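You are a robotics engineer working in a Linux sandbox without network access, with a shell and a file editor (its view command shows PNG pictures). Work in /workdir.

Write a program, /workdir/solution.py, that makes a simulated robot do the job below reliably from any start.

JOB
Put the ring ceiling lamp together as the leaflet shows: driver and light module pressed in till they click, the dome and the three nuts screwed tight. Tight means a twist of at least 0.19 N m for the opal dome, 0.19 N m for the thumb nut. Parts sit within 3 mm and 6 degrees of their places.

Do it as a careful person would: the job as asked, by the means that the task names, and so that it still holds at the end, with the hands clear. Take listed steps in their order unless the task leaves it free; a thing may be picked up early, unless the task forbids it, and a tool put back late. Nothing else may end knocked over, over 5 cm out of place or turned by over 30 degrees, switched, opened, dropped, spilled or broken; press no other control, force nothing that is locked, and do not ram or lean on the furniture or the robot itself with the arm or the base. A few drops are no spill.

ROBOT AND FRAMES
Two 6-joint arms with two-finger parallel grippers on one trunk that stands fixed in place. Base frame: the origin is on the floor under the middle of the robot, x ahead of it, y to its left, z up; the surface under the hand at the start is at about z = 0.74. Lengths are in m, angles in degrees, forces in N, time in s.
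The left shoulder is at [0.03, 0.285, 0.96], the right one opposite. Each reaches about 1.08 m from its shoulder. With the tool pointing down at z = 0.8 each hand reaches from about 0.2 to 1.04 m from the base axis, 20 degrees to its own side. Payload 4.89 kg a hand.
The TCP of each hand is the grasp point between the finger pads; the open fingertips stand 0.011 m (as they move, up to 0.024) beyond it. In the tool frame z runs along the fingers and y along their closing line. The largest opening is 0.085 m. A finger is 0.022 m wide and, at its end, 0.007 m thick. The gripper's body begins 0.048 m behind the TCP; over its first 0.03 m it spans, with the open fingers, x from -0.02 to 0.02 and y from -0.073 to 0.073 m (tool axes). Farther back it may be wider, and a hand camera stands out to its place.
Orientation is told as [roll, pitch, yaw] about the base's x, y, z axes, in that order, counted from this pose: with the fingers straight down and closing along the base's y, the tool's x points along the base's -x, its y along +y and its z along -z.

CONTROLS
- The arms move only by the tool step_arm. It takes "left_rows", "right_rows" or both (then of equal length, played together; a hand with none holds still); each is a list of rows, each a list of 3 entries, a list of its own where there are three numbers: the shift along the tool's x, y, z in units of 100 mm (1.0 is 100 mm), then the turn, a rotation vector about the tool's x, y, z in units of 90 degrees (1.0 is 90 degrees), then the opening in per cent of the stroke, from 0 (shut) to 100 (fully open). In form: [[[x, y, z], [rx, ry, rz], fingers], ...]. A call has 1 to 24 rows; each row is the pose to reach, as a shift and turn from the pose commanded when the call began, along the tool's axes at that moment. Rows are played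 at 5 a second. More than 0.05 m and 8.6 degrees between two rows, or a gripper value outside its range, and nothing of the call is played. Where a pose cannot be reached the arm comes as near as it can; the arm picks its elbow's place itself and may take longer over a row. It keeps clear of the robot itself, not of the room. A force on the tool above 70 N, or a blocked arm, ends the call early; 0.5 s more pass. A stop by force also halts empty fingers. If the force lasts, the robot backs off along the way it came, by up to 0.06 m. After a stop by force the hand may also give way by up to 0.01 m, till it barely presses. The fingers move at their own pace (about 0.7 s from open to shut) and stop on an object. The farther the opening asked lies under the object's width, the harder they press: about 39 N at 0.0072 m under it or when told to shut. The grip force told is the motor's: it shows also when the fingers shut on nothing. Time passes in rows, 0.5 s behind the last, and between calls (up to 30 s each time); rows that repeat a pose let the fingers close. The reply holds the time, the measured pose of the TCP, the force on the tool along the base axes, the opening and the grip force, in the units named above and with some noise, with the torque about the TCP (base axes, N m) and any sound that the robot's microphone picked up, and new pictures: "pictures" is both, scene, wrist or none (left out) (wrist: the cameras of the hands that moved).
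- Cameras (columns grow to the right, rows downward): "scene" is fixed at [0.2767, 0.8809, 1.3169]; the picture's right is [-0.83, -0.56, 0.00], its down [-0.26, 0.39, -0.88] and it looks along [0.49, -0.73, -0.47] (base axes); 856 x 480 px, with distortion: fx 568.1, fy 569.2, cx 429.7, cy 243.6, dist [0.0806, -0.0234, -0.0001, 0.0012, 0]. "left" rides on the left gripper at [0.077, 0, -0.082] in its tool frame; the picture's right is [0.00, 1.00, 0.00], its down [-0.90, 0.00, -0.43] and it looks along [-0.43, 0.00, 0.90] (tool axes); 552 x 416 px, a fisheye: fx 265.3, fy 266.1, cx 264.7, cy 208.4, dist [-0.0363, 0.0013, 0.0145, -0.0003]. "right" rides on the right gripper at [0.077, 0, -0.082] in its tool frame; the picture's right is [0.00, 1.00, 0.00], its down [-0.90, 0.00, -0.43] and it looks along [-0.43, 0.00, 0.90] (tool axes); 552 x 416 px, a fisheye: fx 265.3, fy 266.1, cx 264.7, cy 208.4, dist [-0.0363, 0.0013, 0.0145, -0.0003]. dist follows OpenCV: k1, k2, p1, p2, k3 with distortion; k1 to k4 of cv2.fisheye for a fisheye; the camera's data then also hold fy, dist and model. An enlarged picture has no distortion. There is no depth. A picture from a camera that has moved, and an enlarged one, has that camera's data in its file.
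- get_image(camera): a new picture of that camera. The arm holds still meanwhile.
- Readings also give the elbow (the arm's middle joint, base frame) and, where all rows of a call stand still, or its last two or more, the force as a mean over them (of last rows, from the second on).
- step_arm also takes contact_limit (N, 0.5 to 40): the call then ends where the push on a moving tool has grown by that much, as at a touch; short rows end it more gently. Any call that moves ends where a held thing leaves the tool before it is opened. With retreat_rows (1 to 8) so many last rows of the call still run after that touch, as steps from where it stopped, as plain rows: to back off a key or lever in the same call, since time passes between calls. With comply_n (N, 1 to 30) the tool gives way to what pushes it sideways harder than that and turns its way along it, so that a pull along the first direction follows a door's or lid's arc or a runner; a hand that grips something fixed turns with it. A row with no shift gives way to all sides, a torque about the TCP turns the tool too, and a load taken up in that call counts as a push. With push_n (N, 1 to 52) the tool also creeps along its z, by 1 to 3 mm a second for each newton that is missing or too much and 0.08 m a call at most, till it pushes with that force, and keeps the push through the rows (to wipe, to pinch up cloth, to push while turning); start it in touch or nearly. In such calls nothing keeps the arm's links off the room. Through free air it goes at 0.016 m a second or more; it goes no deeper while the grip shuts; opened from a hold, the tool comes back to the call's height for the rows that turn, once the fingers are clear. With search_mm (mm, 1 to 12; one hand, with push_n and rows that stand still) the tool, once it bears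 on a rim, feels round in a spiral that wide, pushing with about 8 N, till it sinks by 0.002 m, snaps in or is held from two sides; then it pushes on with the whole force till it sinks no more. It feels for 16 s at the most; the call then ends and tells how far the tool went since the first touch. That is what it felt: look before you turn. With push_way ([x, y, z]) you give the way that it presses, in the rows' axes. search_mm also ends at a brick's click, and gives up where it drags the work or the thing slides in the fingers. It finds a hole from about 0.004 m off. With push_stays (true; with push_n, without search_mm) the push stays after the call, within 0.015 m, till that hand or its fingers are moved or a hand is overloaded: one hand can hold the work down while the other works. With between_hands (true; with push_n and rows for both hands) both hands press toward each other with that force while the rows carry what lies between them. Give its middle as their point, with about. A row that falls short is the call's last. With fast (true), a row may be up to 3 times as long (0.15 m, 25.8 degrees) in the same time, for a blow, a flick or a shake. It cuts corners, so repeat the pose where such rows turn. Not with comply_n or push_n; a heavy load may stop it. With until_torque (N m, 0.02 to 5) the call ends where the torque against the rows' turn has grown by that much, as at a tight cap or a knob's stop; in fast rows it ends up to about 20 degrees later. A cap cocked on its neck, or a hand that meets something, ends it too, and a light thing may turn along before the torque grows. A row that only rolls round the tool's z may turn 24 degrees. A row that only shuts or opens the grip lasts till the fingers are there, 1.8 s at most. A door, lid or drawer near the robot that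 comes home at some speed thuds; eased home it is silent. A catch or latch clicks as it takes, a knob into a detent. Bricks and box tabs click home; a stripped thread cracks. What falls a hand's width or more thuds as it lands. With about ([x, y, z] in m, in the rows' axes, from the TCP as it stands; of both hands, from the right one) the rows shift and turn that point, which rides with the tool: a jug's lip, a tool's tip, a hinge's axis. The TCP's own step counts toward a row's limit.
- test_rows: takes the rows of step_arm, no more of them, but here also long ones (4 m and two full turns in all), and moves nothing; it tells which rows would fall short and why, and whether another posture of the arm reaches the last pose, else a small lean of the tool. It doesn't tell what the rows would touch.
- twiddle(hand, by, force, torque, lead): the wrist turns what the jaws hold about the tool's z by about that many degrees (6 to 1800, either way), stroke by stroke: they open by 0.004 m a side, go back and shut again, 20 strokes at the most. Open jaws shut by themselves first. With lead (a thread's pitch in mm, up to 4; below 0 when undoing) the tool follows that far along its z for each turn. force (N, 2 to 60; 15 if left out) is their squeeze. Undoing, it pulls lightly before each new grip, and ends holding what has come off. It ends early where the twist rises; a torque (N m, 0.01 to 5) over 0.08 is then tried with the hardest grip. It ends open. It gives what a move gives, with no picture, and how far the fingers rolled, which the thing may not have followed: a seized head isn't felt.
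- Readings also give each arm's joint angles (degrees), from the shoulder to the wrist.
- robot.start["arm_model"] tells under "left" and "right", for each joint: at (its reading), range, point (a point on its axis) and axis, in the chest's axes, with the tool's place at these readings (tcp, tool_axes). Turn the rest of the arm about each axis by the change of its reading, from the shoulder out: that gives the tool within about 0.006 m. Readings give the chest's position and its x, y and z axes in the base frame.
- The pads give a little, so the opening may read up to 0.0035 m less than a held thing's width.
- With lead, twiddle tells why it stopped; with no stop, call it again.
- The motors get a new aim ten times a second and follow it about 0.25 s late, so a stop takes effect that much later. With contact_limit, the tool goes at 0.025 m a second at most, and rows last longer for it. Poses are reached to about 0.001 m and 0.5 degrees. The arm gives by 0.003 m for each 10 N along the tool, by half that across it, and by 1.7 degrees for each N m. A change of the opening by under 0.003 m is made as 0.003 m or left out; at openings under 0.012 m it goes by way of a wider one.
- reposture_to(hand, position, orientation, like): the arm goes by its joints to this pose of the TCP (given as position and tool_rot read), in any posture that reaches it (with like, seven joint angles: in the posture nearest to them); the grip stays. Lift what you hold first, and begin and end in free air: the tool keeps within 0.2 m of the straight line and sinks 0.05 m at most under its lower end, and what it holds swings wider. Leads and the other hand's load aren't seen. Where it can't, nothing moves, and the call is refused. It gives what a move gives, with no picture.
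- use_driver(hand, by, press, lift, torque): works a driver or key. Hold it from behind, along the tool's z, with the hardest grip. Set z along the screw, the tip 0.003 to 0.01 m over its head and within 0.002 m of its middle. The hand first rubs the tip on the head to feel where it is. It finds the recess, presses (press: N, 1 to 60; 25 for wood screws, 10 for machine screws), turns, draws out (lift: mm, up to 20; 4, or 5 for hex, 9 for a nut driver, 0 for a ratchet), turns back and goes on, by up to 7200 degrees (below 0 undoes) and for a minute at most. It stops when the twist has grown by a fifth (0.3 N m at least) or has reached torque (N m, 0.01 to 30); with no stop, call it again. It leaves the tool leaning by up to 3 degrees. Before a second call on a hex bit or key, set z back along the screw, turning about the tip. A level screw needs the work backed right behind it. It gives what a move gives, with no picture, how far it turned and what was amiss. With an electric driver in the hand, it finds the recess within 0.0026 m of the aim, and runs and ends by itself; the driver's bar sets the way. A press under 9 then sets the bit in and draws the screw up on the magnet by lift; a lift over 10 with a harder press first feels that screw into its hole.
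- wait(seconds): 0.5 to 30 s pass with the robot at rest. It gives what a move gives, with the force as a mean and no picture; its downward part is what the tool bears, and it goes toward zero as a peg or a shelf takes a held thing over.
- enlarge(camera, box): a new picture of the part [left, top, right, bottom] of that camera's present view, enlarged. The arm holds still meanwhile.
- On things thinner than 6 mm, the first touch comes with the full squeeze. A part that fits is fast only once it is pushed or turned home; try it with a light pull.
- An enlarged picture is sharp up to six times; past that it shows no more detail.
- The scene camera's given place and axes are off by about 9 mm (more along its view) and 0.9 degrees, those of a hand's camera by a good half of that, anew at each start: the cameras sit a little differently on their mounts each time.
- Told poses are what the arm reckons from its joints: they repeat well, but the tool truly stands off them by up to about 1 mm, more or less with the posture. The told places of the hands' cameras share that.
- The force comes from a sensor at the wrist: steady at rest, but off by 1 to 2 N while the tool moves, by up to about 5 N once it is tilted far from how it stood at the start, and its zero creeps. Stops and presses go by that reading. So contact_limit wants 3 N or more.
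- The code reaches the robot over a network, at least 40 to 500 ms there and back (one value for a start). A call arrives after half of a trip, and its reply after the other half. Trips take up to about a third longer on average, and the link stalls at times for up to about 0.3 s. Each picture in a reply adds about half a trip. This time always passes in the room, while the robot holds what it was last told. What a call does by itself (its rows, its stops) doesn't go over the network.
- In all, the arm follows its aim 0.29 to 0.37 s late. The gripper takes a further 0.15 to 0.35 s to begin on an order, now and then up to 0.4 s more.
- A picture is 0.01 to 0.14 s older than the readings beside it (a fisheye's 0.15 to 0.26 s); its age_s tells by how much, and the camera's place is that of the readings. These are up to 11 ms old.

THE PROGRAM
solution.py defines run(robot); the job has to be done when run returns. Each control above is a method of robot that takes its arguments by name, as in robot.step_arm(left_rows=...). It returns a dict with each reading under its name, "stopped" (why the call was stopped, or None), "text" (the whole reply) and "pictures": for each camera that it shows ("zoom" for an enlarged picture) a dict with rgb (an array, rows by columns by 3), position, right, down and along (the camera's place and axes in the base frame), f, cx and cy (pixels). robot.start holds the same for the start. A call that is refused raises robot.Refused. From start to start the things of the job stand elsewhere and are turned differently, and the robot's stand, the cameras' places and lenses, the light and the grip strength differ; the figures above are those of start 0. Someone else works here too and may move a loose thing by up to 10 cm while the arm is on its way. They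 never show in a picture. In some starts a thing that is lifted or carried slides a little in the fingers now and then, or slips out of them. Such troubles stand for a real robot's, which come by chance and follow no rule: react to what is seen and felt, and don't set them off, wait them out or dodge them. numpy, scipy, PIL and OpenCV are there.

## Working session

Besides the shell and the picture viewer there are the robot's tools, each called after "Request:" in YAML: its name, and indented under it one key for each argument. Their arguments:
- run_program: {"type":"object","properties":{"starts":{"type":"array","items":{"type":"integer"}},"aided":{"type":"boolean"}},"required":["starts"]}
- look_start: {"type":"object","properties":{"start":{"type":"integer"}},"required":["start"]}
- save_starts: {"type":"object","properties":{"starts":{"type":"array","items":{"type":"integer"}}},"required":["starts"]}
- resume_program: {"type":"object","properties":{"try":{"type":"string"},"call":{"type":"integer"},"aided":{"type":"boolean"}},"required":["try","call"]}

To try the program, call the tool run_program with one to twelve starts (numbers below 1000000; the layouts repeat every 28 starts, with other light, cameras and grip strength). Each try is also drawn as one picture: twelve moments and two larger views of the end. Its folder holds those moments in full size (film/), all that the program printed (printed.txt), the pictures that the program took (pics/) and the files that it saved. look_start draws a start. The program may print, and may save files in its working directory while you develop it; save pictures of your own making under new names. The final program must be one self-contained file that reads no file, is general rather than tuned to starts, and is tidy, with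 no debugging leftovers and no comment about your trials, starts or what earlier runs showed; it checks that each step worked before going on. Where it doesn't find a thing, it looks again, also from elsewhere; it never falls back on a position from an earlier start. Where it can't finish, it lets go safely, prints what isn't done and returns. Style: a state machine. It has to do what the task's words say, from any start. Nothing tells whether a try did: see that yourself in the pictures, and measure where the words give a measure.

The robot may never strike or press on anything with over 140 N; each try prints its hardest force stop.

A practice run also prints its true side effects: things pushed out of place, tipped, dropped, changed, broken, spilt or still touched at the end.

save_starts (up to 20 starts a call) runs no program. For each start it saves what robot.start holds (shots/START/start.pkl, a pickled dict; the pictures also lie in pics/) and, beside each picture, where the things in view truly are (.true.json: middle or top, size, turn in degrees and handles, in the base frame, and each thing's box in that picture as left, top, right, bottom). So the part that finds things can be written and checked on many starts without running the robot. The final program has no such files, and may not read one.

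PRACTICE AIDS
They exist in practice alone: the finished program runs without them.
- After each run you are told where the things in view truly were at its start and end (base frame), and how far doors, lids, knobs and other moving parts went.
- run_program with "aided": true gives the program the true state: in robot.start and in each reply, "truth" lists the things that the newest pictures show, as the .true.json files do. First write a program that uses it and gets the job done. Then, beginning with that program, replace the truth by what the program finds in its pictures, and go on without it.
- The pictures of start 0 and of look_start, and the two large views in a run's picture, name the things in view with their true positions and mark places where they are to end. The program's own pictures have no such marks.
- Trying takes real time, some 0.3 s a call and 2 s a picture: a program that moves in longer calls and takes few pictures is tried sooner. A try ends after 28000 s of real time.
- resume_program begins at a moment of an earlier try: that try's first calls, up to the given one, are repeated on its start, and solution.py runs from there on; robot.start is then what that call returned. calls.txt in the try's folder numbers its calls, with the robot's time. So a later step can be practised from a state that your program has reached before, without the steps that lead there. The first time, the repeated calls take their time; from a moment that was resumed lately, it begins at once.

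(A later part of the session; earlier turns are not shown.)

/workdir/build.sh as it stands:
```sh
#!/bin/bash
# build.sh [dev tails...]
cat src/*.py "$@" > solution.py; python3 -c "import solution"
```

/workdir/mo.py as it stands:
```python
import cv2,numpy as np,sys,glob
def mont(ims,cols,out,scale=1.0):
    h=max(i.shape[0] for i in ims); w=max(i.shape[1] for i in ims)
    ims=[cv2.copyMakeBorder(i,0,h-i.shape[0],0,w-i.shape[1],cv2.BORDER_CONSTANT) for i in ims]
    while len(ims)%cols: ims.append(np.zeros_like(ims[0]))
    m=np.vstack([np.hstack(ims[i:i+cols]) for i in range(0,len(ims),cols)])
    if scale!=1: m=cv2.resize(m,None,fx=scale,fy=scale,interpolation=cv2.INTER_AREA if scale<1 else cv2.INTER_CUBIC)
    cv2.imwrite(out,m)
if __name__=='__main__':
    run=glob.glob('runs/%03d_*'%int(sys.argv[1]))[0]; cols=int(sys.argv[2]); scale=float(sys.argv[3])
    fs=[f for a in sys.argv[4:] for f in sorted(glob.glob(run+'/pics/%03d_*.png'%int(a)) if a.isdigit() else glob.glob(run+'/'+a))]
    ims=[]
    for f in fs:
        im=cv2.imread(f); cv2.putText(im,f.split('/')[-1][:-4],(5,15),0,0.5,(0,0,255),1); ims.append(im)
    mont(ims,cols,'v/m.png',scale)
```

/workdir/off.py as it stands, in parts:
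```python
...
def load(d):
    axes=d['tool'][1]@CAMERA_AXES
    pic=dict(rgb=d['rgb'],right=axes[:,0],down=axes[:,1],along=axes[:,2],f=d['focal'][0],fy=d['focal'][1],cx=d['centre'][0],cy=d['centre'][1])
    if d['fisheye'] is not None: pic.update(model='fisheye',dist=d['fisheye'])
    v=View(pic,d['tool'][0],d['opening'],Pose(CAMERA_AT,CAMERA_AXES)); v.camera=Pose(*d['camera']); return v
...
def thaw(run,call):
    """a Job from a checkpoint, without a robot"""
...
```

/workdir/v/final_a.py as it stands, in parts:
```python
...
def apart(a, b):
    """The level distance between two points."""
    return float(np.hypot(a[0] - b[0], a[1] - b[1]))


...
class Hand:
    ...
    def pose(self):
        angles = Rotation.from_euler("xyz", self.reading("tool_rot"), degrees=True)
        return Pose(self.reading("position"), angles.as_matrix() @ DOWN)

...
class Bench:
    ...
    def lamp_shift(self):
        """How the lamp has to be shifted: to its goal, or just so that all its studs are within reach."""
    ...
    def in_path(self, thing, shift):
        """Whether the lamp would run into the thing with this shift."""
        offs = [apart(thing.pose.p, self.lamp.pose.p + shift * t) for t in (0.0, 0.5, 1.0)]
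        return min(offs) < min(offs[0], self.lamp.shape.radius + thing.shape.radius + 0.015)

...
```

Request:
run_program:
  starts: [14,15,16,17,18,19,20,21,22,23,24,25]

```text
start 14: the program ran to its end; ended at 1528 s after 899 calls; force stops 0; side effects: none; picture: runs/038_start14/film.png
truly, at the start (base frame, m): lamp canopy middle [0.712, 0.127, 0.796], turned -3.0 degrees; cover plate middle [0.848, 0.348, 0.748], turned -91.0 degrees; small light ring middle [0.542, 0.439, 0.754], turned -23.0 degrees; large light ring middle [0.758, -0.207, 0.754], turned 180.0 degrees; spacer sleeve middle [0.507, 0.075, 0.753], turned -147.0 degrees; spacer sleeve middle [0.526, 0.126, 0.753], turned 133.0 degrees; spacer sleeve middle [0.909, 0.132, 0.753], turned 95.0 degrees; lamp driver middle [0.496, 0.191, 0.75], turned 8.0 degrees; light module middle [0.562, 0.058, 0.752], turned 152.0 degrees; opal dome middle [0.886, -0.019, 0.76], turned 150.0 degrees; thumb nut middle [0.845, 0.127, 0.749], turned 146.0 degrees; thumb nut middle [0.573, 0.237, 0.749], turned 108.0 degrees; thumb nut middle [0.487, -0.04, 0.749], turned -145.0 degrees
truly, at the end (base frame, m): lamp canopy middle [0.712, 0.127, 0.796], turned -3.0 degrees; cover plate middle [0.711, 0.126, 0.776], turned -124.0 degrees; small light ring middle [0.712, 0.127, 0.786], turned -123.0 degrees; large light ring middle [0.712, 0.126, 0.834], turned -123.0 degrees; spacer sleeve middle [0.653, 0.096, 0.807], turned -31.0 degrees; spacer sleeve middle [0.767, 0.09, 0.807], turned 126.0 degrees; spacer sleeve middle [0.715, 0.193, 0.807], turned 4.0 degrees; opal dome middle [0.712, 0.127, 0.793], turned 142.0 degrees; thumb nut middle [0.653, 0.097, 0.851], turned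 -89.0 degrees; thumb nut middle [0.767, 0.091, 0.851], turned -150.0 degrees; thumb nut middle [0.715, 0.193, 0.851], turned 10.0 degrees

start 15: the program ran to its end; ended at 1393 s after 806 calls; force stops 0; side effects: none; picture: runs/038_start15/film.png
truly, at the start (base frame, m): lamp canopy middle [0.852, 0.029, 0.796], turned -96.0 degrees; cover plate middle [0.932, 0.252, 0.748], turned -100.0 degrees; small light ring middle [0.636, 0.335, 0.754], turned -175.0 degrees; large light ring middle [0.851, -0.375, 0.754], turned -50.0 degrees; spacer sleeve middle [0.717, 0.008, 0.753], turned -93.0 degrees; spacer sleeve middle [0.713, -0.037, 0.753], turned -95.0 degrees; spacer sleeve middle [0.626, 0.062, 0.753], turned -4.0 degrees; lamp driver middle [0.918, 0.41, 0.75], turned 167.0 degrees; light module middle [0.561, 0.086, 0.752], turned 113.0 degrees; opal dome middle [0.685, -0.121, 0.76], turned -45.0 degrees; thumb nut middle [0.579, -0.025, 0.749], turned -109.0 degrees; thumb nut middle [1.002, 0.022, 0.749], turned 43.0 degrees; thumb nut middle [0.783, -0.123, 0.749], turned 135.0 degrees
truly, at the end (base frame, m): lamp canopy middle [0.815, 0.074, 0.796], turned -72.0 degrees; cover plate middle [0.816, 0.073, 0.776], turned -72.0 degrees; small light ring middle [0.815, 0.075, 0.786], turned 168.0 degrees; large light ring middle [0.815, 0.074, 0.834], turned 48.0 degrees; spacer sleeve middle [0.878, 0.095, 0.807], turned -48.0 degrees; spacer sleeve middle [0.802, 0.009, 0.807], turned 133.0 degrees; spacer sleeve middle [0.766, 0.118, 0.807], turned -30.0 degrees; opal dome middle [0.815, 0.074, 0.793], turned -62.0 degrees; thumb nut middle [0.802, 0.01, 0.851], turned 6.0 degrees; thumb nut middle [0.766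, 0.118, 0.851], turned 129.0 degrees; thumb nut middle [0.878, 0.095, 0.851], turned -93.0 degrees

start 16: the program ran to its end; ended at 1495 s after 886 calls; force stops 0; side effects: none; picture: runs/038_start16/film.png
truly, at the start (base frame, m): lamp canopy middle [0.739, 0.181, 0.796], turned -89.0 degrees; cover plate middle [0.955, 0.55, 0.748], turned 118.0 degrees; small light ring middle [0.639, 0.551, 0.754], turned -115.0 degrees; large light ring middle [0.703, -0.212, 0.754], turned 176.0 degrees; spacer sleeve middle [0.505, 0.191, 0.753], turned 14.0 degrees; spacer sleeve middle [0.842, 0.353, 0.753], turned 73.0 degrees; spacer sleeve middle [0.944, 0.224, 0.753], turned 115.0 degrees; lamp driver middle [0.65, 0.325, 0.75], turned 157.0 degrees; light module middle [0.577, -0.013, 0.752], turned -43.0 degrees; opal dome middle [0.93, 0.345, 0.76], turned 154.0 degrees; thumb nut middle [0.599, 0.123, 0.749], turned 97.0 degrees; thumb nut middle [0.891, 0.133, 0.749], turned 8.0 degrees; thumb nut middle [0.666, 0.008, 0.749], turned 149.0 degrees
truly, at the end (base frame, m): lamp canopy middle [0.738, 0.18, 0.796], turned -89.0 degrees; cover plate middle [0.739, 0.181, 0.776], turned 30.0 degrees; small light ring middle [0.737, 0.181, 0.786], turned -89.0 degrees; large light ring middle [0.738, 0.181, 0.834], turned -89.0 degrees; spacer sleeve middle [0.706, 0.122, 0.807], turned 85.0 degrees; spacer sleeve middle [0.704, 0.237, 0.807], turned 10.0 degrees; spacer sleeve middle [0.804, 0.181, 0.807], turned 113.0 degrees; opal dome middle [0.738, 0.18, 0.793], turned 94.0 degrees; thumb nut middle [0.704, 0.237, 0.851], turned -158.0 degrees; thumb nut middle [0.804, 0.181, 0.851], turned 128.0 degrees; thumb nut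 middle [0.706, 0.123, 0.851], turned -39.0 degrees

start 17: the program ran to its end; ended at 1346 s after 830 calls; force stops 0; side effects: none; picture: runs/038_start17/film.png
truly, at the start (base frame, m): lamp canopy middle [0.802, 0.155, 0.796], turned -87.0 degrees; cover plate middle [0.908, 0.391, 0.748], turned -80.0 degrees; small light ring middle [0.716, 0.499, 0.754], turned -118.0 degrees; large light ring middle [0.862, -0.255, 0.754], turned -118.0 degrees; spacer sleeve middle [0.654, 0.316, 0.753], turned 37.0 degrees; spacer sleeve middle [0.628, 0.042, 0.753], turned -13.0 degrees; spacer sleeve middle [0.664, 0.274, 0.753], turned -177.0 degrees; lamp driver middle [0.598, -0.034, 0.75], turned -174.0 degrees; light module middle [0.697, -0.01, 0.752], turned -142.0 degrees; opal dome middle [0.965, 0.048, 0.76], turned -84.0 degrees; thumb nut middle [0.996, 0.136, 0.749], turned -24.0 degrees; thumb nut middle [0.765, 0.008, 0.749], turned -161.0 degrees; thumb nut middle [0.631, 0.16, 0.749], turned 21.0 degrees
truly, at the end (base frame, m): lamp canopy middle [0.802, 0.154, 0.796], turned -88.0 degrees; cover plate middle [0.802, 0.153, 0.776], turned -88.0 degrees; small light ring middle [0.801, 0.154, 0.786], turned -88.0 degrees; large light ring middle [0.801, 0.154, 0.834], turned -87.0 degrees; spacer sleeve middle [0.771, 0.096, 0.807], turned 99.0 degrees; spacer sleeve middle [0.868, 0.157, 0.807], turned 26.0 degrees; spacer sleeve middle [0.766, 0.211, 0.807], turned -170.0 degrees; opal dome middle [0.802, 0.154, 0.793], turned -110.0 degrees; thumb nut middle [0.868, 0.157, 0.851], turned -137.0 degrees; thumb nut middle [0.767, 0.21, 0.851], turned -8.0 degrees; thumb nut middle [0.771, 0.096, 0.851], turned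 130.0 degrees

start 18: the program ran to its end; ended at 1468 s after 834 calls; force stops 0; side effects: none; picture: runs/038_start18/film.png
truly, at the start (base frame, m): lamp canopy middle [0.661, -0.007, 0.796], turned -87.0 degrees; cover plate middle [0.835, 0.192, 0.748], turned -90.0 degrees; small light ring middle [0.609, 0.445, 0.754], turned -111.0 degrees; large light ring middle [0.725, -0.328, 0.754], turned 174.0 degrees; spacer sleeve middle [0.699, 0.245, 0.753], turned 54.0 degrees; spacer sleeve middle [0.634, 0.135, 0.753], turned 101.0 degrees; spacer sleeve middle [0.932, 0.32, 0.753], turned 170.0 degrees; lamp driver middle [0.573, 0.263, 0.75], turned 30.0 degrees; light module middle [0.494, -0.045, 0.752], turned 109.0 degrees; opal dome middle [0.843, -0.016, 0.76], turned 157.0 degrees; thumb nut middle [0.538, 0.165, 0.749], turned -180.0 degrees; thumb nut middle [0.688, -0.126, 0.749], turned -3.0 degrees; thumb nut middle [0.868, -0.091, 0.749], turned 145.0 degrees
truly, at the end (base frame, m): lamp canopy middle [0.662, -0.006, 0.796], turned -88.0 degrees; cover plate middle [0.662, -0.007, 0.776], turned -89.0 degrees; small light ring middle [0.661, -0.006, 0.786], turned -88.0 degrees; large light ring middle [0.661, -0.007, 0.834], turned 152.0 degrees; spacer sleeve middle [0.628, 0.05, 0.807], turned -4.0 degrees; spacer sleeve middle [0.728, -0.004, 0.807], turned -155.0 degrees; spacer sleeve middle [0.631, -0.065, 0.807], turned 50.0 degrees; opal dome middle [0.662, -0.006, 0.793], turned 130.0 degrees; thumb nut middle [0.728, -0.004, 0.851], turned -22.0 degrees; thumb nut middle [0.627, 0.05, 0.851], turned 29.0 degrees; thumb nut middle [0.631, -0.064, 0.851], turned 84.0 degrees

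start 19: the program ran to its end; ended at 1325 s after 803 calls; force stops 0; side effects: none; picture: runs/038_start19/film.png
truly, at the start (base frame, m): lamp canopy middle [0.75, 0.1, 0.796], turned -90.0 degrees; cover plate middle [0.887, 0.295, 0.748], turned -97.0 degrees; small light ring middle [0.604, 0.461, 0.754], turned 15.0 degrees; large light ring middle [0.698, -0.33, 0.754], turned 120.0 degrees; spacer sleeve middle [0.966, 0.055, 0.753], turned 30.0 degrees; spacer sleeve middle [0.597, 0.055, 0.753], turned -8.0 degrees; spacer sleeve middle [0.876, 0.48, 0.753], turned 8.0 degrees; lamp driver middle [0.734, 0.244, 0.75], turned -154.0 degrees; light module middle [0.603, 0.147, 0.752], turned -118.0 degrees; opal dome middle [0.585, -0.082, 0.76], turned 75.0 degrees; thumb nut middle [0.912, 0.108, 0.749], turned 71.0 degrees; thumb nut middle [0.53, 0.091, 0.749], turned 2.0 degrees; thumb nut middle [0.771, -0.075, 0.749], turned 124.0 degrees
truly, at the end (base frame, m): lamp canopy middle [0.751, 0.1, 0.796], turned -90.0 degrees; cover plate middle [0.751, 0.099, 0.776], turned -91.0 degrees; small light ring middle [0.751, 0.101, 0.786], turned -91.0 degrees; large light ring middle [0.75, 0.1, 0.834], turned 150.0 degrees; spacer sleeve middle [0.817, 0.1, 0.807], turned 23.0 degrees; spacer sleeve middle [0.719, 0.158, 0.807], turned -52.0 degrees; spacer sleeve middle [0.718, 0.044, 0.807], turned 52.0 degrees; opal dome middle [0.751, 0.1, 0.793], turned 43.0 degrees; thumb nut middle [0.718, 0.158, 0.851], turned -177.0 degrees; thumb nut middle [0.717, 0.043, 0.851], turned 129.0 degrees; thumb nut middle [0.817, 0.1, 0.851], turned -96.0 degrees

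start 20: the program ran to its end; ended at 1484 s after 791 calls; force stops 0; side effects: none; picture: runs/038_start20/film.png
truly, at the start (base frame, m): lamp canopy middle [0.729, 0.157, 0.796], turned -89.0 degrees; cover plate middle [0.89, 0.372, 0.748], turned -84.0 degrees; small light ring middle [0.587, 0.488, 0.754], turned 36.0 degrees; large light ring middle [0.752, -0.208, 0.754], turned -169.0 degrees; spacer sleeve middle [0.695, 0.281, 0.753], turned -9.0 degrees; spacer sleeve middle [0.847, 0.115, 0.753], turned 7.0 degrees; spacer sleeve middle [0.571, 0.298, 0.753], turned 166.0 degrees; lamp driver middle [0.893, 0.164, 0.75], turned 170.0 degrees; light module middle [0.52, 0.168, 0.752], turned -78.0 degrees; opal dome middle [0.841, 0.003, 0.76], turned 33.0 degrees; thumb nut middle [0.536, 0.226, 0.749], turned -138.0 degrees; thumb nut middle [0.453, 0.149, 0.749], turned 44.0 degrees; thumb nut middle [0.739, 0.031, 0.749], turned 59.0 degrees
truly, at the end (base frame, m): lamp canopy middle [0.729, 0.157, 0.796], turned -90.0 degrees; cover plate middle [0.729, 0.156, 0.776], turned -90.0 degrees; small light ring middle [0.729, 0.157, 0.786], turned -90.0 degrees; large light ring middle [0.729, 0.157, 0.834], turned -90.0 degrees; spacer sleeve middle [0.696, 0.214, 0.807], turned -69.0 degrees; spacer sleeve middle [0.794, 0.158, 0.807], turned 7.0 degrees; spacer sleeve middle [0.696, 0.1, 0.807], turned -142.0 degrees; opal dome middle [0.729, 0.157, 0.793], turned -13.0 degrees; thumb nut middle [0.695, 0.214, 0.851], turned -11.0 degrees; thumb nut middle [0.696, 0.1, 0.851], turned 163.0 degrees; thumb nut middle [0.795, 0.157, 0.851], turned -138.0 degrees

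start 21: the program ran to its end; ended at 1158 s after 735 calls; force stops 0; side effects: none; picture: runs/038_start21/film.png
truly, at the start (base frame, m): lamp canopy middle [0.736, 0.131, 0.796], turned -93.0 degrees; cover plate middle [0.924, 0.453, 0.748], turned -126.0 degrees; small light ring middle [0.579, 0.434, 0.754], turned 63.0 degrees; large light ring middle [0.774, -0.192, 0.754], turned 92.0 degrees; spacer sleeve middle [0.573, 0.011, 0.753], turned -71.0 degrees; spacer sleeve middle [0.596, 0.232, 0.753], turned 149.0 degrees; spacer sleeve middle [0.859, 0.049, 0.753], turned -67.0 degrees; lamp driver middle [0.576, 0.127, 0.75], turned 72.0 degrees; light module middle [0.828, -0.01, 0.752], turned -69.0 degrees; opal dome middle [0.889, 0.196, 0.76], turned -160.0 degrees; thumb nut middle [0.794, 0.297, 0.749], turned 165.0 degrees; thumb nut middle [0.942, 0.292, 0.749], turned -9.0 degrees; thumb nut middle [0.959, 0.139, 0.749], turned -121.0 degrees
truly, at the end (base frame, m): lamp canopy middle [0.736, 0.131, 0.796], turned -93.0 degrees; cover plate middle [0.736, 0.131, 0.776], turned 146.0 degrees; small light ring middle [0.735, 0.13, 0.786], turned 27.0 degrees; large light ring middle [0.737, 0.13, 0.834], turned 147.0 degrees; spacer sleeve middle [0.7, 0.075, 0.807], turned 16.0 degrees; spacer sleeve middle [0.802, 0.127, 0.807], turned 146.0 degrees; spacer sleeve middle [0.706, 0.189, 0.807], turned -117.0 degrees; opal dome middle [0.736, 0.131, 0.793], turned 138.0 degrees; thumb nut middle [0.707, 0.19, 0.851], turned -93.0 degrees; thumb nut middle [0.7, 0.076, 0.851], turned 87.0 degrees; thumb nut middle [0.802, 0.127, 0.851], turned -16.0 degrees

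start 22: the program ran to its end; ended at 1694 s after 944 calls; force stops 0; side effects: none; picture: runs/038_start22/film.png
truly, at the start (base frame, m): lamp canopy middle [0.693, 0.028, 0.796], turned -90.0 degrees; cover plate middle [0.838, 0.423, 0.748], turned -177.0 degrees; small light ring middle [0.555, 0.391, 0.754], turned -45.0 degrees; large light ring middle [0.731, -0.361, 0.754], turned 95.0 degrees; spacer sleeve middle [0.489, 0.039, 0.753], turned 95.0 degrees; spacer sleeve middle [0.588, 0.159, 0.753], turned -72.0 degrees; spacer sleeve middle [0.546, 0.122, 0.753], turned -159.0 degrees; lamp driver middle [0.68, 0.182, 0.75], turned 86.0 degrees; light module middle [0.432, -0.007, 0.752], turned -20.0 degrees; opal dome middle [0.915, 0.005, 0.76], turned 71.0 degrees; thumb nut middle [0.832, 0.023, 0.749], turned -44.0 degrees; thumb nut middle [0.912, 0.085, 0.749], turned 39.0 degrees; thumb nut middle [0.557, -0.069, 0.749], turned 177.0 degrees
truly, at the end (base frame, m): lamp canopy middle [0.693, 0.028, 0.796], turned -90.0 degrees; cover plate middle [0.692, 0.029, 0.776], turned 150.0 degrees; small light ring middle [0.693, 0.029, 0.786], turned -90.0 degrees; large light ring middle [0.692, 0.028, 0.834], turned 150.0 degrees; spacer sleeve middle [0.759, 0.029, 0.807], turned 125.0 degrees; spacer sleeve middle [0.66, 0.085, 0.807], turned -128.0 degrees; spacer sleeve middle [0.66, -0.03, 0.807], turned -85.0 degrees; opal dome middle [0.693, 0.028, 0.793], turned 25.0 degrees; thumb nut middle [0.759, 0.029, 0.851], turned 70.0 degrees; thumb nut middle [0.66, -0.029, 0.851], turned 156.0 degrees; thumb nut middle [0.659, 0.085, 0.851], turned 18.0 degrees

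start 23: the program ran to its end; ended at 1711 s after 960 calls; force stops 0; side effects: none; picture: runs/038_start23/film.png
truly, at the start (base frame, m): lamp canopy middle [0.656, 0.131, 0.796], turned -93.0 degrees; cover plate middle [0.776, 0.446, 0.748], turned 4.0 degrees; small light ring middle [0.481, 0.426, 0.754], turned 4.0 degrees; large light ring middle [0.546, -0.161, 0.754], turned -73.0 degrees; spacer sleeve middle [0.861, 0.074, 0.753], turned -179.0 degrees; spacer sleeve middle [0.636, 0.304, 0.753], turned 1.0 degrees; spacer sleeve middle [0.853, 0.008, 0.753], turned -178.0 degrees; lamp driver middle [0.784, 0.276, 0.75], turned -45.0 degrees; light module middle [0.517, 0.142, 0.752], turned 111.0 degrees; opal dome middle [0.793, -0.017, 0.76], turned -101.0 degrees; thumb nut middle [0.801, -0.087, 0.749], turned 141.0 degrees; thumb nut middle [0.781, 0.192, 0.749], turned -38.0 degrees; thumb nut middle [0.85, 0.161, 0.749], turned -126.0 degrees
truly, at the end (base frame, m): lamp canopy middle [0.658, 0.132, 0.796], turned -95.0 degrees; cover plate middle [0.658, 0.131, 0.776], turned -96.0 degrees; small light ring middle [0.659, 0.132, 0.786], turned -95.0 degrees; large light ring middle [0.659, 0.131, 0.834], turned 25.0 degrees; spacer sleeve middle [0.63, 0.191, 0.807], turned 138.0 degrees; spacer sleeve middle [0.621, 0.078, 0.807], turned 65.0 degrees; spacer sleeve middle [0.724, 0.126, 0.807], turned -147.0 degrees; opal dome middle [0.658, 0.132, 0.793], turned -132.0 degrees; thumb nut middle [0.62, 0.078, 0.851], turned -139.0 degrees; thumb nut middle [0.724, 0.125, 0.851], turned 77.0 degrees; thumb nut middle [0.631, 0.192, 0.851], turned 17.0 degrees

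start 24: the program ran to its end; ended at 1291 s after 576 calls; force stops 0; side effects: none; picture: runs/038_start24/film.png
truly, at the start (base frame, m): lamp canopy middle [0.866, -0.039, 0.796], turned -90.0 degrees; cover plate middle [1.024, 0.202, 0.748], turned -94.0 degrees; small light ring middle [0.761, 0.391, 0.754], turned -172.0 degrees; large light ring middle [0.852, -0.461, 0.754], turned -75.0 degrees; spacer sleeve middle [0.748, 0.227, 0.753], turned -143.0 degrees; spacer sleeve middle [0.889, 0.077, 0.753], turned 4.0 degrees; spacer sleeve middle [0.805, 0.202, 0.753], turned -171.0 degrees; lamp driver middle [0.758, -0.184, 0.75], turned 55.0 degrees; light module middle [1.0, -0.014, 0.752], turned -14.0 degrees; opal dome middle [0.853, -0.23, 0.76], turned -86.0 degrees; thumb nut middle [1.002, -0.184, 0.749], turned 169.0 degrees; thumb nut middle [0.75, -0.073, 0.749], turned -89.0 degrees; thumb nut middle [0.68, -0.087, 0.749], turned 55.0 degrees
truly, at the end (base frame, m): lamp canopy middle [0.8, 0.027, 0.796], turned -64.0 degrees; cover plate middle [0.799, 0.027, 0.776], turned 175.0 degrees; small light ring middle [0.761, 0.391, 0.754], turned -172.0 degrees; large light ring middle [0.852, -0.461, 0.754], turned -75.0 degrees; spacer sleeve middle [0.748, 0.227, 0.753], turned -143.0 degrees; spacer sleeve middle [0.889, 0.078, 0.753], turned 2.0 degrees; spacer sleeve middle [0.805, 0.202, 0.753], turned -171.0 degrees; opal dome middle [0.8, 0.027, 0.793], turned -151.0 degrees; thumb nut middle [0.642, -0.12, 0.749], turned -131.0 degrees; thumb nut middle [0.659, -0.18, 0.749], turned -89.0 degrees; thumb nut middle [0.68, -0.087, 0.749], turned 55.0 degrees
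Not done: small ring, sleeve, sleeve, sleeve, large ring, nut, nut, nut

start 25: the program ran to its end; ended at 1287 s after 794 calls; force stops 0; side effects: none; picture: runs/038_start25/film.png
truly, at the start (base frame, m): lamp canopy middle [0.801, 0.088, 0.796], turned -93.0 degrees; cover plate middle [0.95, 0.299, 0.748], turned -90.0 degrees; small light ring middle [0.651, 0.433, 0.754], turned -87.0 degrees; large light ring middle [0.83, -0.254, 0.754], turned -90.0 degrees; spacer sleeve middle [0.827, 0.378, 0.753], turned -170.0 degrees; spacer sleeve middle [0.812, 0.269, 0.753], turned -10.0 degrees; spacer sleeve middle [0.816, 0.231, 0.753], turned 13.0 degrees; lamp driver middle [0.651, 0.188, 0.75], turned 94.0 degrees; light module middle [0.674, -0.037, 0.752], turned -1.0 degrees; opal dome middle [0.942, -0.012, 0.76], turned -105.0 degrees; thumb nut middle [0.966, 0.145, 0.749], turned -154.0 degrees; thumb nut middle [0.605, 0.098, 0.749], turned 48.0 degrees; thumb nut middle [0.598, -0.027, 0.749], turned 96.0 degrees
truly, at the end (base frame, m): lamp canopy middle [0.801, 0.088, 0.796], turned -93.0 degrees; cover plate middle [0.801, 0.087, 0.776], turned -94.0 degrees; small light ring middle [0.801, 0.089, 0.786], turned 147.0 degrees; large light ring middle [0.801, 0.089, 0.834], turned -93.0 degrees; spacer sleeve middle [0.771, 0.147, 0.807], turned 127.0 degrees; spacer sleeve middle [0.764, 0.033, 0.807], turned 46.0 degrees; spacer sleeve middle [0.867, 0.085, 0.807], turned 100.0 degrees; opal dome middle [0.801, 0.088, 0.793], turned -167.0 degrees; thumb nut middle [0.867, 0.085, 0.851], turned -55.0 degrees; thumb nut middle [0.771, 0.147, 0.851], turned 157.0 degrees; thumb nut middle [0.765, 0.033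, 0.851], turned -144.0 degrees
```

View /workdir/runs/038_start24/film.png

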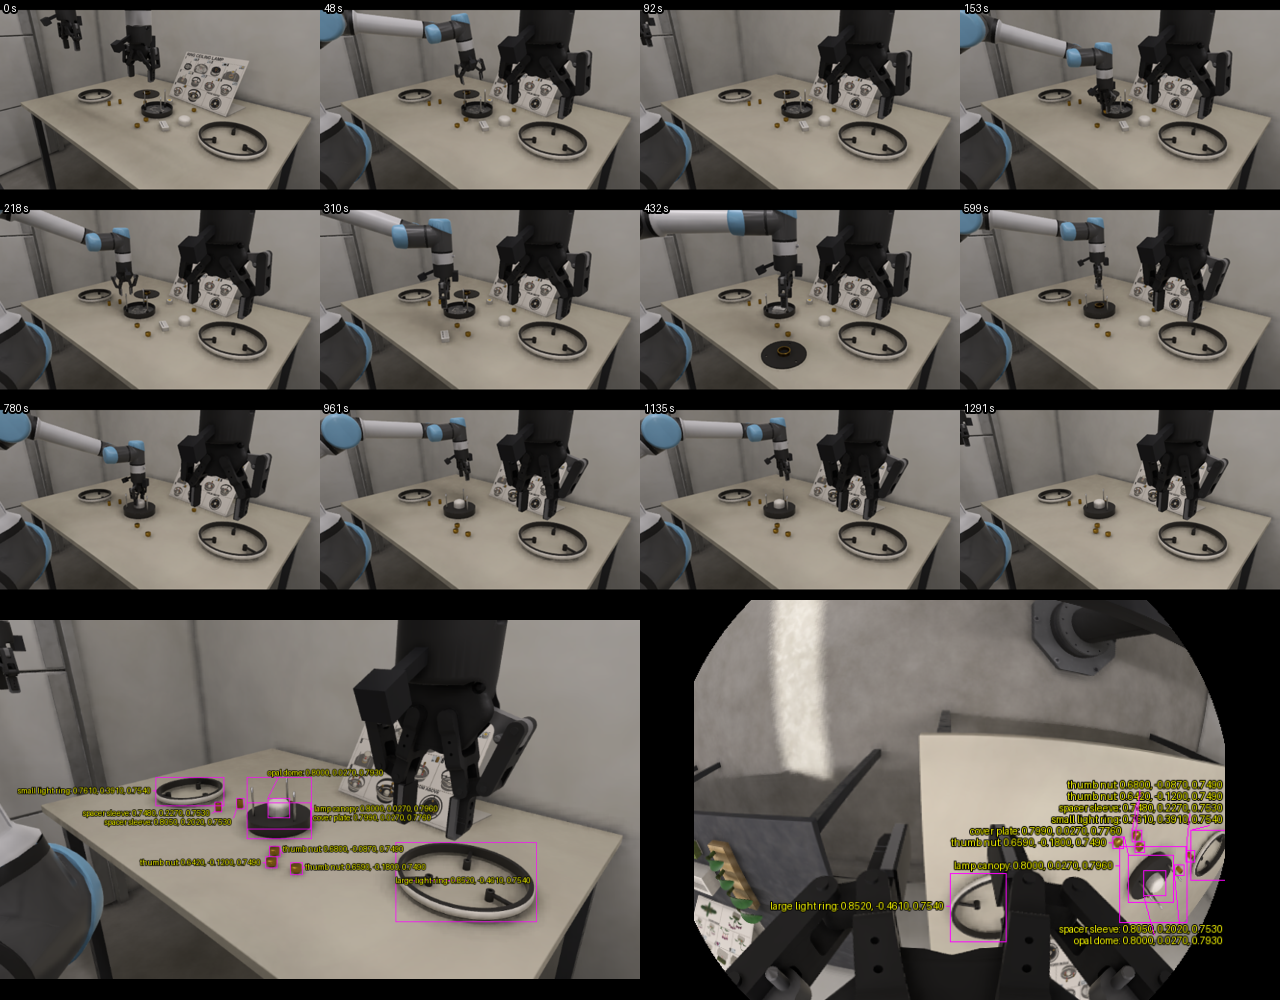

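```bash
cd /workdir; ./build.sh dev/trace.py; rm -f log.txt
```

```text
(no output)
```

Request:
run_program:
  starts: [24]
  aided: true

```text
start 24: the program ran to its end; ended at 1349 s after 591 calls; force stops 0; side effects: none; picture: runs/039_start24/film.png
truly, at the start (base frame, m): lamp canopy middle [0.866, -0.039, 0.796], turned -90.0 degrees; cover plate middle [1.024, 0.202, 0.748], turned -94.0 degrees; small light ring middle [0.761, 0.391, 0.754], turned -172.0 degrees; large light ring middle [0.852, -0.461, 0.754], turned -75.0 degrees; spacer sleeve middle [0.748, 0.227, 0.753], turned -143.0 degrees; spacer sleeve middle [0.889, 0.077, 0.753], turned 4.0 degrees; spacer sleeve middle [0.805, 0.202, 0.753], turned -171.0 degrees; lamp driver middle [0.758, -0.184, 0.75], turned 55.0 degrees; light module middle [1.0, -0.014, 0.752], turned -14.0 degrees; opal dome middle [0.853, -0.23, 0.76], turned -86.0 degrees; thumb nut middle [1.002, -0.184, 0.749], turned 169.0 degrees; thumb nut middle [0.75, -0.073, 0.749], turned -89.0 degrees; thumb nut middle [0.68, -0.087, 0.749], turned 55.0 degrees
truly, at the end (base frame, m): lamp canopy middle [0.802, 0.029, 0.796], turned -58.0 degrees; cover plate middle [0.803, 0.028, 0.776], turned -59.0 degrees; small light ring middle [0.761, 0.391, 0.754], turned -172.0 degrees; large light ring middle [0.852, -0.461, 0.754], turned -75.0 degrees; spacer sleeve middle [0.748, 0.227, 0.753], turned -143.0 degrees; spacer sleeve middle [0.889, 0.078, 0.753], turned 2.0 degrees; spacer sleeve middle [0.805, 0.202, 0.753], turned -171.0 degrees; opal dome middle [0.802, 0.029, 0.793], turned -145.0 degrees; thumb nut middle [0.662, -0.18, 0.749], turned -131.0 degrees; thumb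 nut middle [0.58, -0.081, 0.749], turned -89.0 degrees; thumb nut middle [0.68, -0.087, 0.749], turned 55.0 degrees
Not done: small ring, sleeve, sleeve, sleeve, large ring, nut, nut, nut
done 4 t1349 cpu327 survey2 look51 pick50 set_do6 draw_l2 lower4 press2
```

```bash
cd /workdir; grep -v " pus\|REGRIP\|TURN\|spot lamp" runs/039_start24/log.txt | cut -c1-150 | awk 'NR>12 && NR<50'; echo ...; grep -n "CHOOSE small" runs/039_start24/log.txt | head -5; awk '/CHOOSE small/{n++} n>=2 && n<5' runs/039_start24/log.txt | cut -c1-150 | head -30; tail -5 runs/039_start24/log.txt | cut -c1-150; cat off.py | head -40
```

```text
     f007 pic54 identify nut (751.0 -72.7 740.0 l-0.0,0.0 y29.2) sh 0.96 n 72 next nut on its head 0.94, sleeve on its head 0.58, nut on its side 0.55
c54 t128 cpu22 PICK driver w85.2
     grasp ('left', '(751.0 -72.7 768.9 l-0.0,0.0 y-0.8)', 0.025, False, 'roll 26 stretch 0.741')
     f008 pic57 spot nut (750.6 -72.7 740.0 l-0.0,0.0 y30.6) sh 0.94 n 72
c64 t150 cpu22 LOOK driver w43.6 [nut (750.6 -72.7 740.0 l-0.0,0.0 y30.6) aside]
c68 t157 cpu23 CHOOSE driver w84.8
c68 t157 cpu23 LOOK driver w84.8 [nut (729.1 -17.3 740.0 l0.0,0.0 y0.0) aside]
     f009 pic72 identify nut (728.8 -17.2 740.0 l-0.0,0.0 y0.4) sh 0.99 n 72 next nut on its head 0.96, sleeve on its head 0.58, nut on its side 0.56
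c72 t162 cpu26 PICK driver w84.8
     grasp ('left', '(728.8 -17.2 768.9 l-0.0,0.0 y-29.6)', 0.025, False, 'roll -6 stretch 0.691')
     f010 pic75 spot nut (729.0 -17.4 740.0 l-0.0,0.0 y0.6) sh 0.94 n 72
     f011 pic81 spot_held nut (729.2 -17.0 785.2 l-0.1,-0.3 y0.4) sh 0.93 n 40 held (0.0 0.4 28.7 l-0.2,-0.2 y-29.7)
c81 t182 cpu26 SET_DOWN driver w24.8
     f012 pic84 spot_held nut (580.2 -79.9 759.9 l0.0,0.1 y0.4) sh 0.88 n 40 held (-0.1 0.4 28.9 l-0.3,-0.3 y-29.7)
     c87 l con4 p[580.4, -80.5, 769.2] F[0.3, -0.1, 1.4] T[0.0, 0.05, 0.0] w24.8 g30 row 8: CONTACT 
c89 t199 cpu27 CHOOSE driver w41.6
c89 t199 cpu27 DRAW_LAMP driver w41.6
c95 t216 cpu27 INSPECT driver w40.0
     lamp None
     lamp (825.1 10.6 740.0 l0.0,0.0 y-67.8)
     lamp (824.8 10.3 740.0 l0.0,0.0 y-67.8)
c104 t231 cpu28 CHOOSE driver w85.2
c104 t231 cpu28 DRAW_LAMP driver w85.2
c110 t247 cpu28 INSPECT driver w40.0
     lamp None
     lamp (801.7 28.7 740.0 l0.0,0.0 y-58.2)
     lamp (802.0 29.3 740.0 l0.0,0.0 y-58.5)
c119 t262 cpu30 CHOOSE driver w84.8
c119 t262 cpu30 LOOK driver w84.8 [driver (758.3 -187.8 740.0 l0.0,0.0 y60.0)]
     f019 pic123 identify driver (758.8 -183.2 740.5 l0.0,0.0 y54.9) sh 0.92 n 90 next driver on its head 0.96, driver on its side 0.51
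c123 t268 cpu34 PICK driver w84.8
     grasp ('right', '(758.8 -183.2 765.7 l0.0,0.0 y-35.1)', 0.066, False, 'roll -44 stretch 0.629')
     f020 pic128 spot driver (757.7 -182.7 741.1 l0.0,0.0 y54.9) sh 1.00 n 90
     f021 pic135 spot_held driver (757.6 -181.8 786.3 l0.4,0.4 y54.6) sh 1.00 n 66 held (0.8 0.7 24.1 l-0.2,0.7 y-89.8)
c135 t300 cpu34 SET_DOWN driver w66.0
     f022 pic138 spot_held driver (639.3 -199.9 760.1 l-0.2,0.3 y54.8) sh 1.00 n 66 held (0.9 0.8 24.0 l-0.4,0.8 y-90.0)
     c141 r con4 p[639.7, -200.8, 766.2] F[0.1, 0.0, 1.4] T[0.05, -0.01, 0.0] w66.0 g30 row 6 (right hand): CONTACT 
...
179:c402 t850 cpu59 CHOOSE small ring w85.2
186:c406 t854 cpu65 CHOOSE small ring w85.2
196:c434 t921 cpu69 CHOOSE small ring w41.6
203:c441 t935 cpu76 CHOOSE small ring w85.2
210:c445 t946 cpu82 CHOOSE small ring w85.2
c406 t854 cpu65 CHOOSE small ring w85.2
c406 t854 cpu66 LOOK small ring w85.2 [nut (1002.6 -183.9 740.0 l0.0,0.0 y0.0) aside]
     f068 pic410 identify nut (1003.1 -183.6 740.0 l0.0,0.0 y12.9) sh 0.99 n 70 next nut on its head 0.63, nut on its side 0.57, nut on its side 0.56
c410 t866 cpu68 PICK small ring w85.2
     grasp ('right', '(996.5 -185.1 770.8 l4.5,-19.5 y12.9)', 0.025, False, 'roll 7 stretch 0.780')
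     f069 pic417 spot nut (1000.8 -181.9 740.1 l-0.0,0.0 y17.7) sh 0.94 n 72
     f070 pic426 spot_held nut (1000.1 -181.2 786.5 l-0.1,-0.1 y17.7) sh 0.91 n 45 held (4.1 0.9 29.8 l0.1,19.9 y-5.2)
c426 t903 cpu69 SET_DOWN small ring w24.8
     f071 pic429 spot_held nut (660.2 -180.2 760.2 l-0.5,0.3 y77.5) sh 0.91 n 45 held (4.2 0.9 29.7 l-0.1,20.2 y-5.0)
     c432 r con4 p[659.5, -186.2, 771.0] F[0.1, -0.9, 0.5] T[0.1, 0.07, 0.09] w24.8 g30 row 7 (right hand): CONTACT 
c434 t921 cpu69 CHOOSE small ring w41.6
c434 t921 cpu69 LOOK small ring w41.6 [sleeve (889.4 78.7 740.1 l-0.0,0.0 y0.5) aside]
     f072 pic441 identify sleeve (889.5 78.8 740.1 l-0.0,0.0 y-0.3) sh 0.99 n 80 next sleeve on its head 0.87, sleeve on its side 0.51
c441 t935 cpu72 PICK small ring w85.2
     grasp None
     grasp None
     grasp ('left', '(890.9 83.9 774.0 l-14.5,4.0 y74.7)', 0.018, False, 'roll 84 stretch 0.784')
c441 t935 cpu76 CHOOSE small ring w85.2
c441 t935 cpu76 LOOK small ring w85.2 [sleeve (889.5 78.8 740.1 l-0.0,0.0 y-0.3) aside]
     f073 pic445 identify sleeve (889.5 78.8 740.1 l-0.0,0.0 y-0.1) sh 0.99 n 80 next sleeve on its head 0.88
c445 t946 cpu78 PICK small ring w85.2
     grasp None
     grasp None
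     grasp ('left', '(890.9 83.9 774.0 l-14.5,3.9 y74.9)', 0.018, False, 'roll 85 stretch 0.784')
     grasp None
     grasp ('left', '(890.9 83.9 774.0 l-14.5,3.9 y74.9)', 0.018, False, 'roll 85 stretch 0.784')
c589 t1334 cpu327 GIVE_UP small ring w85.2
c589 t1334 cpu327 PUT_DOWN small ring w85.2
c589 t1334 cpu327 FINISH small ring w85.2
from solution import *
import pickle,json,time,sys,collections,glob
from mo import mont
NAMES={'canopy':'lamp canopy','driver':'lamp driver','cover plate':'cover plate','light module':'light module','dome':'opal dome','small ring':'small light ring','large ring':'large light ring','sleeve':'spacer sleeve','nut':'thumb nut'}
ALLS=[CANOPY,DRIVER,PLATE,MODULE,DOME,SLEEVE,NUT,SMALL_RING,LARGE_RING]
def load(d):
    axes=d['tool'][1]@CAMERA_AXES
    pic=dict(rgb=d['rgb'],right=axes[:,0],down=axes[:,1],along=axes[:,2],f=d['focal'][0],fy=d['focal'][1],cx=d['centre'][0],cy=d['centre'][1])
    if d['fisheye'] is not None: pic.update(model='fisheye',dist=d['fisheye'])
    v=View(pic,d['tool'][0],d['opening'],Pose(CAMERA_AT,CAMERA_AXES)); v.camera=Pose(*d['camera']); return v
def paint(ch):
    im=np.zeros(ch.seen.shape+(3,),np.uint8); im[ch.bare]=(120,150,160); im[ch.dark]=(60,30,30); im[ch.white]=255; im[ch.brass]=(0,180,255); return im
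import os
def views(run):
    """call -> dict with rgb loaded lazily"""
    vs=pickle.load(open('runs/%s/views.pkl'%run,'rb'))
    fs=sorted((f for f in glob.glob('runs/%s/pics/*.png'%run) if int(os.path.basename(f).split('_')[0])>0),key=lambda f:int(os.path.basename(f).split('_')[0]))
    fs=fs[len(fs)-len(vs):]
    for d,f in zip(vs,fs): d['file']=f
    return {d['call']:d for d in vs}
def vload(d):
    d=dict(d); d['rgb']=cv2.imread(d['file'])[:,:,::-1]; return load(d)
def rough(view,found):
    part, pose = found.shape.part, found.pose @ found.shape.frame
    side = unit(pose.into(view.camera.p))[2]
    if part.marks is None or abs(side) < 0.3: return np.nan
    patch = lattice(1.0, 0.05) * [*part.marks[:2],0] + part.height * (side > 0) * UP
    grey = ndimage.map_coordinates(view.channels[part.marks[3]], view.project(pose.out(patch)).T[::-1], order=1, mode="nearest")
    fine, coarse = (ndimage.gaussian_filter(grey.reshape(41, 41), blur) for blur in (1.0, 4.0))
    return round(float(np.std(fine-coarse)),3)
def thaw(run,call):
    """a Job from a checkpoint, without a robot"""
    import zlib,re,solution as S
    src=open('dev/trace.py').read(); ns=dict(vars(S)); exec(src[src.index('_SH=dict'):src.index('def run(robot)')],ns)
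    cp=pickle.load(open('runs/%s/cp.pkl'%run,'rb')); name,frozen=pickle.loads(zlib.decompress(cp[call]))
    job=ns['_thaw'](frozen,{}); start=pickle.load(open('runs/%s/start.pkl'%run,'rb'))
    for h in (job.left,job.right):
        h.reply=dict(start); h.reply[h.name+'_position']=h.aim.p; h.reply[h.name+'_tool_rot']=Rotation.from_matrix(h.aim.R@DOWN).as_euler('xyz',degrees=True)
    return job
def plan_view(job,out='v/m.png'):
```

```bash
cd /workdir; head -13 runs/039_start24/log.txt | cut -c1-330; cat > /tmp/q.py <<'EOF'
from off import *
for c in (50,89,104):
    try: j=thaw('039_start24',c)
    except KeyError: print(sorted(pickle.load(open('runs/039_start24/cp.pkl','rb')))[:12]); continue
    b=j.bench; sh=b.lamp_shift(); print(c,'lamp',b.lamp.pose.p.round(3),round(b.lamp.pose.yaw),'shift',sh)
    for t in b.things:
        if apart(t.pose.p,b.lamp.pose.p)<.16: print('  ',t.shape.name,t.pose.p.round(3),'q%.2f'%t.quality,t.sure,t.failed_looks,'path',b.in_path(t,sh),[round(apart(t.pose.p,b.lamp.pose.p+sh*k),3) for k in(0,.5,1)])
EOF
./build.sh dev/common.py; PYTHONPATH=. python3 /tmp/q.py
```

```text
c0 t0 cpu0 SURVEY driver w85.2
     things small ring(759,390 q1.5) sleeve(745,220 q0.3) canopy(864,-37 q1.4) cover plate(1021,206 q1.4) driver(755,-197 q0.4) light module(1007,-17 q0.2) driver(1083,-126 q-0.7) nut(747,-78 q0.5) sleeve(800,205 q0.3) sleeve(887,77 q0.4) nut(1004,-188 q0.3) large ring(862,-471 q1.2) dome(862,-237 q0.2) dome(1139,52 q-1.0) nut(6
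c13 t27 cpu3 CALIBRATE driver w85.2
     first canopy (865.8 -39.2 742.9 l-0.3,0.1 y-89.5) sh 0.94 n 340
     cal [ 2.4 -1.5  8.6] [-0.02 -0.31  0.83] canopy (866.7 -38.5 740.0 l-0.1,-0.1 y-90.2) sh 0.90 n 1009
c23 t56 cpu13 SURVEY driver w85.2
     things small ring(762,392 q1.5) sleeve(746,227 q0.3) sleeve(803,202 q0.3) cover plate(1024,201 q1.4) driver(755,-189 q0.4) light module(1005,-18 q0.1) driver(1086,-119 q-0.5) nut(679,-86 q0.5) nut(749,-73 q0.4) sleeve(889,77 q0.3) nut(999,-184 q0.3) large ring(855,-468 q1.2) dome(857,-238 q0.2) dome(1124,37 q-0.9)
c36 t84 cpu16 CALIBRATE driver w85.2
     first large ring (845.6 -461.0 736.2 l-0.1,0.5 y44.4) sh 0.90 n 250
     cal [-0.2  4.2 -5.6] [-0.47  0.22  0.09] large ring (851.6 -460.3 739.9 l-0.1,0.0 y44.8) sh 0.90 n 692
c48 t114 cpu19 CHOOSE driver w85.2
c48 t114 cpu19 LOOK driver w85.2 [nut (748.8 -72.6 740.0 l0.0,0.0 y0.0) aside]
     f007 pic54 identify nut (751.0 -72.7 740.0 l-0.0,0.0 y29.2) sh 0.96 n 72 next nut on its head 0.94, sleeve on its head 0.58, nut on its side 0.55Traceback (most recent call last):
  File "/tmp/q.py", line 1, in <module>
    from off import *
  File "/workdir/off.py", line 1, in <module>
    from solution import *
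  File "/workdir/solution.py", line 13, in <module>
    import cv2
ModuleNotFoundError: No module named 'cv2'
```

```bash
cd /workdir; cp /tmp/q.py q.py; python3 q.py
```

```text
[48, 64, 68, 89, 95, 104, 110, 119, 143, 162, 178, 182]
89 lamp [ 0.867 -0.038  0.74 ] -90 shift [-0.095  0.05   0.   ]
   light module [ 1.005 -0.018  0.74 ] q0.14 False 0 path False [0.139, 0.185, 0.235]
   sleeve [0.89  0.076 0.74 ] q0.51 False 0 path False [0.117, 0.114, 0.135]
104 lamp [0.825 0.01  0.74 ] -68 shift [-0.03  0.01  0.  ]
   sleeve [0.89  0.076 0.74 ] q0.51 False 0 path False [0.093, 0.101, 0.11]
```

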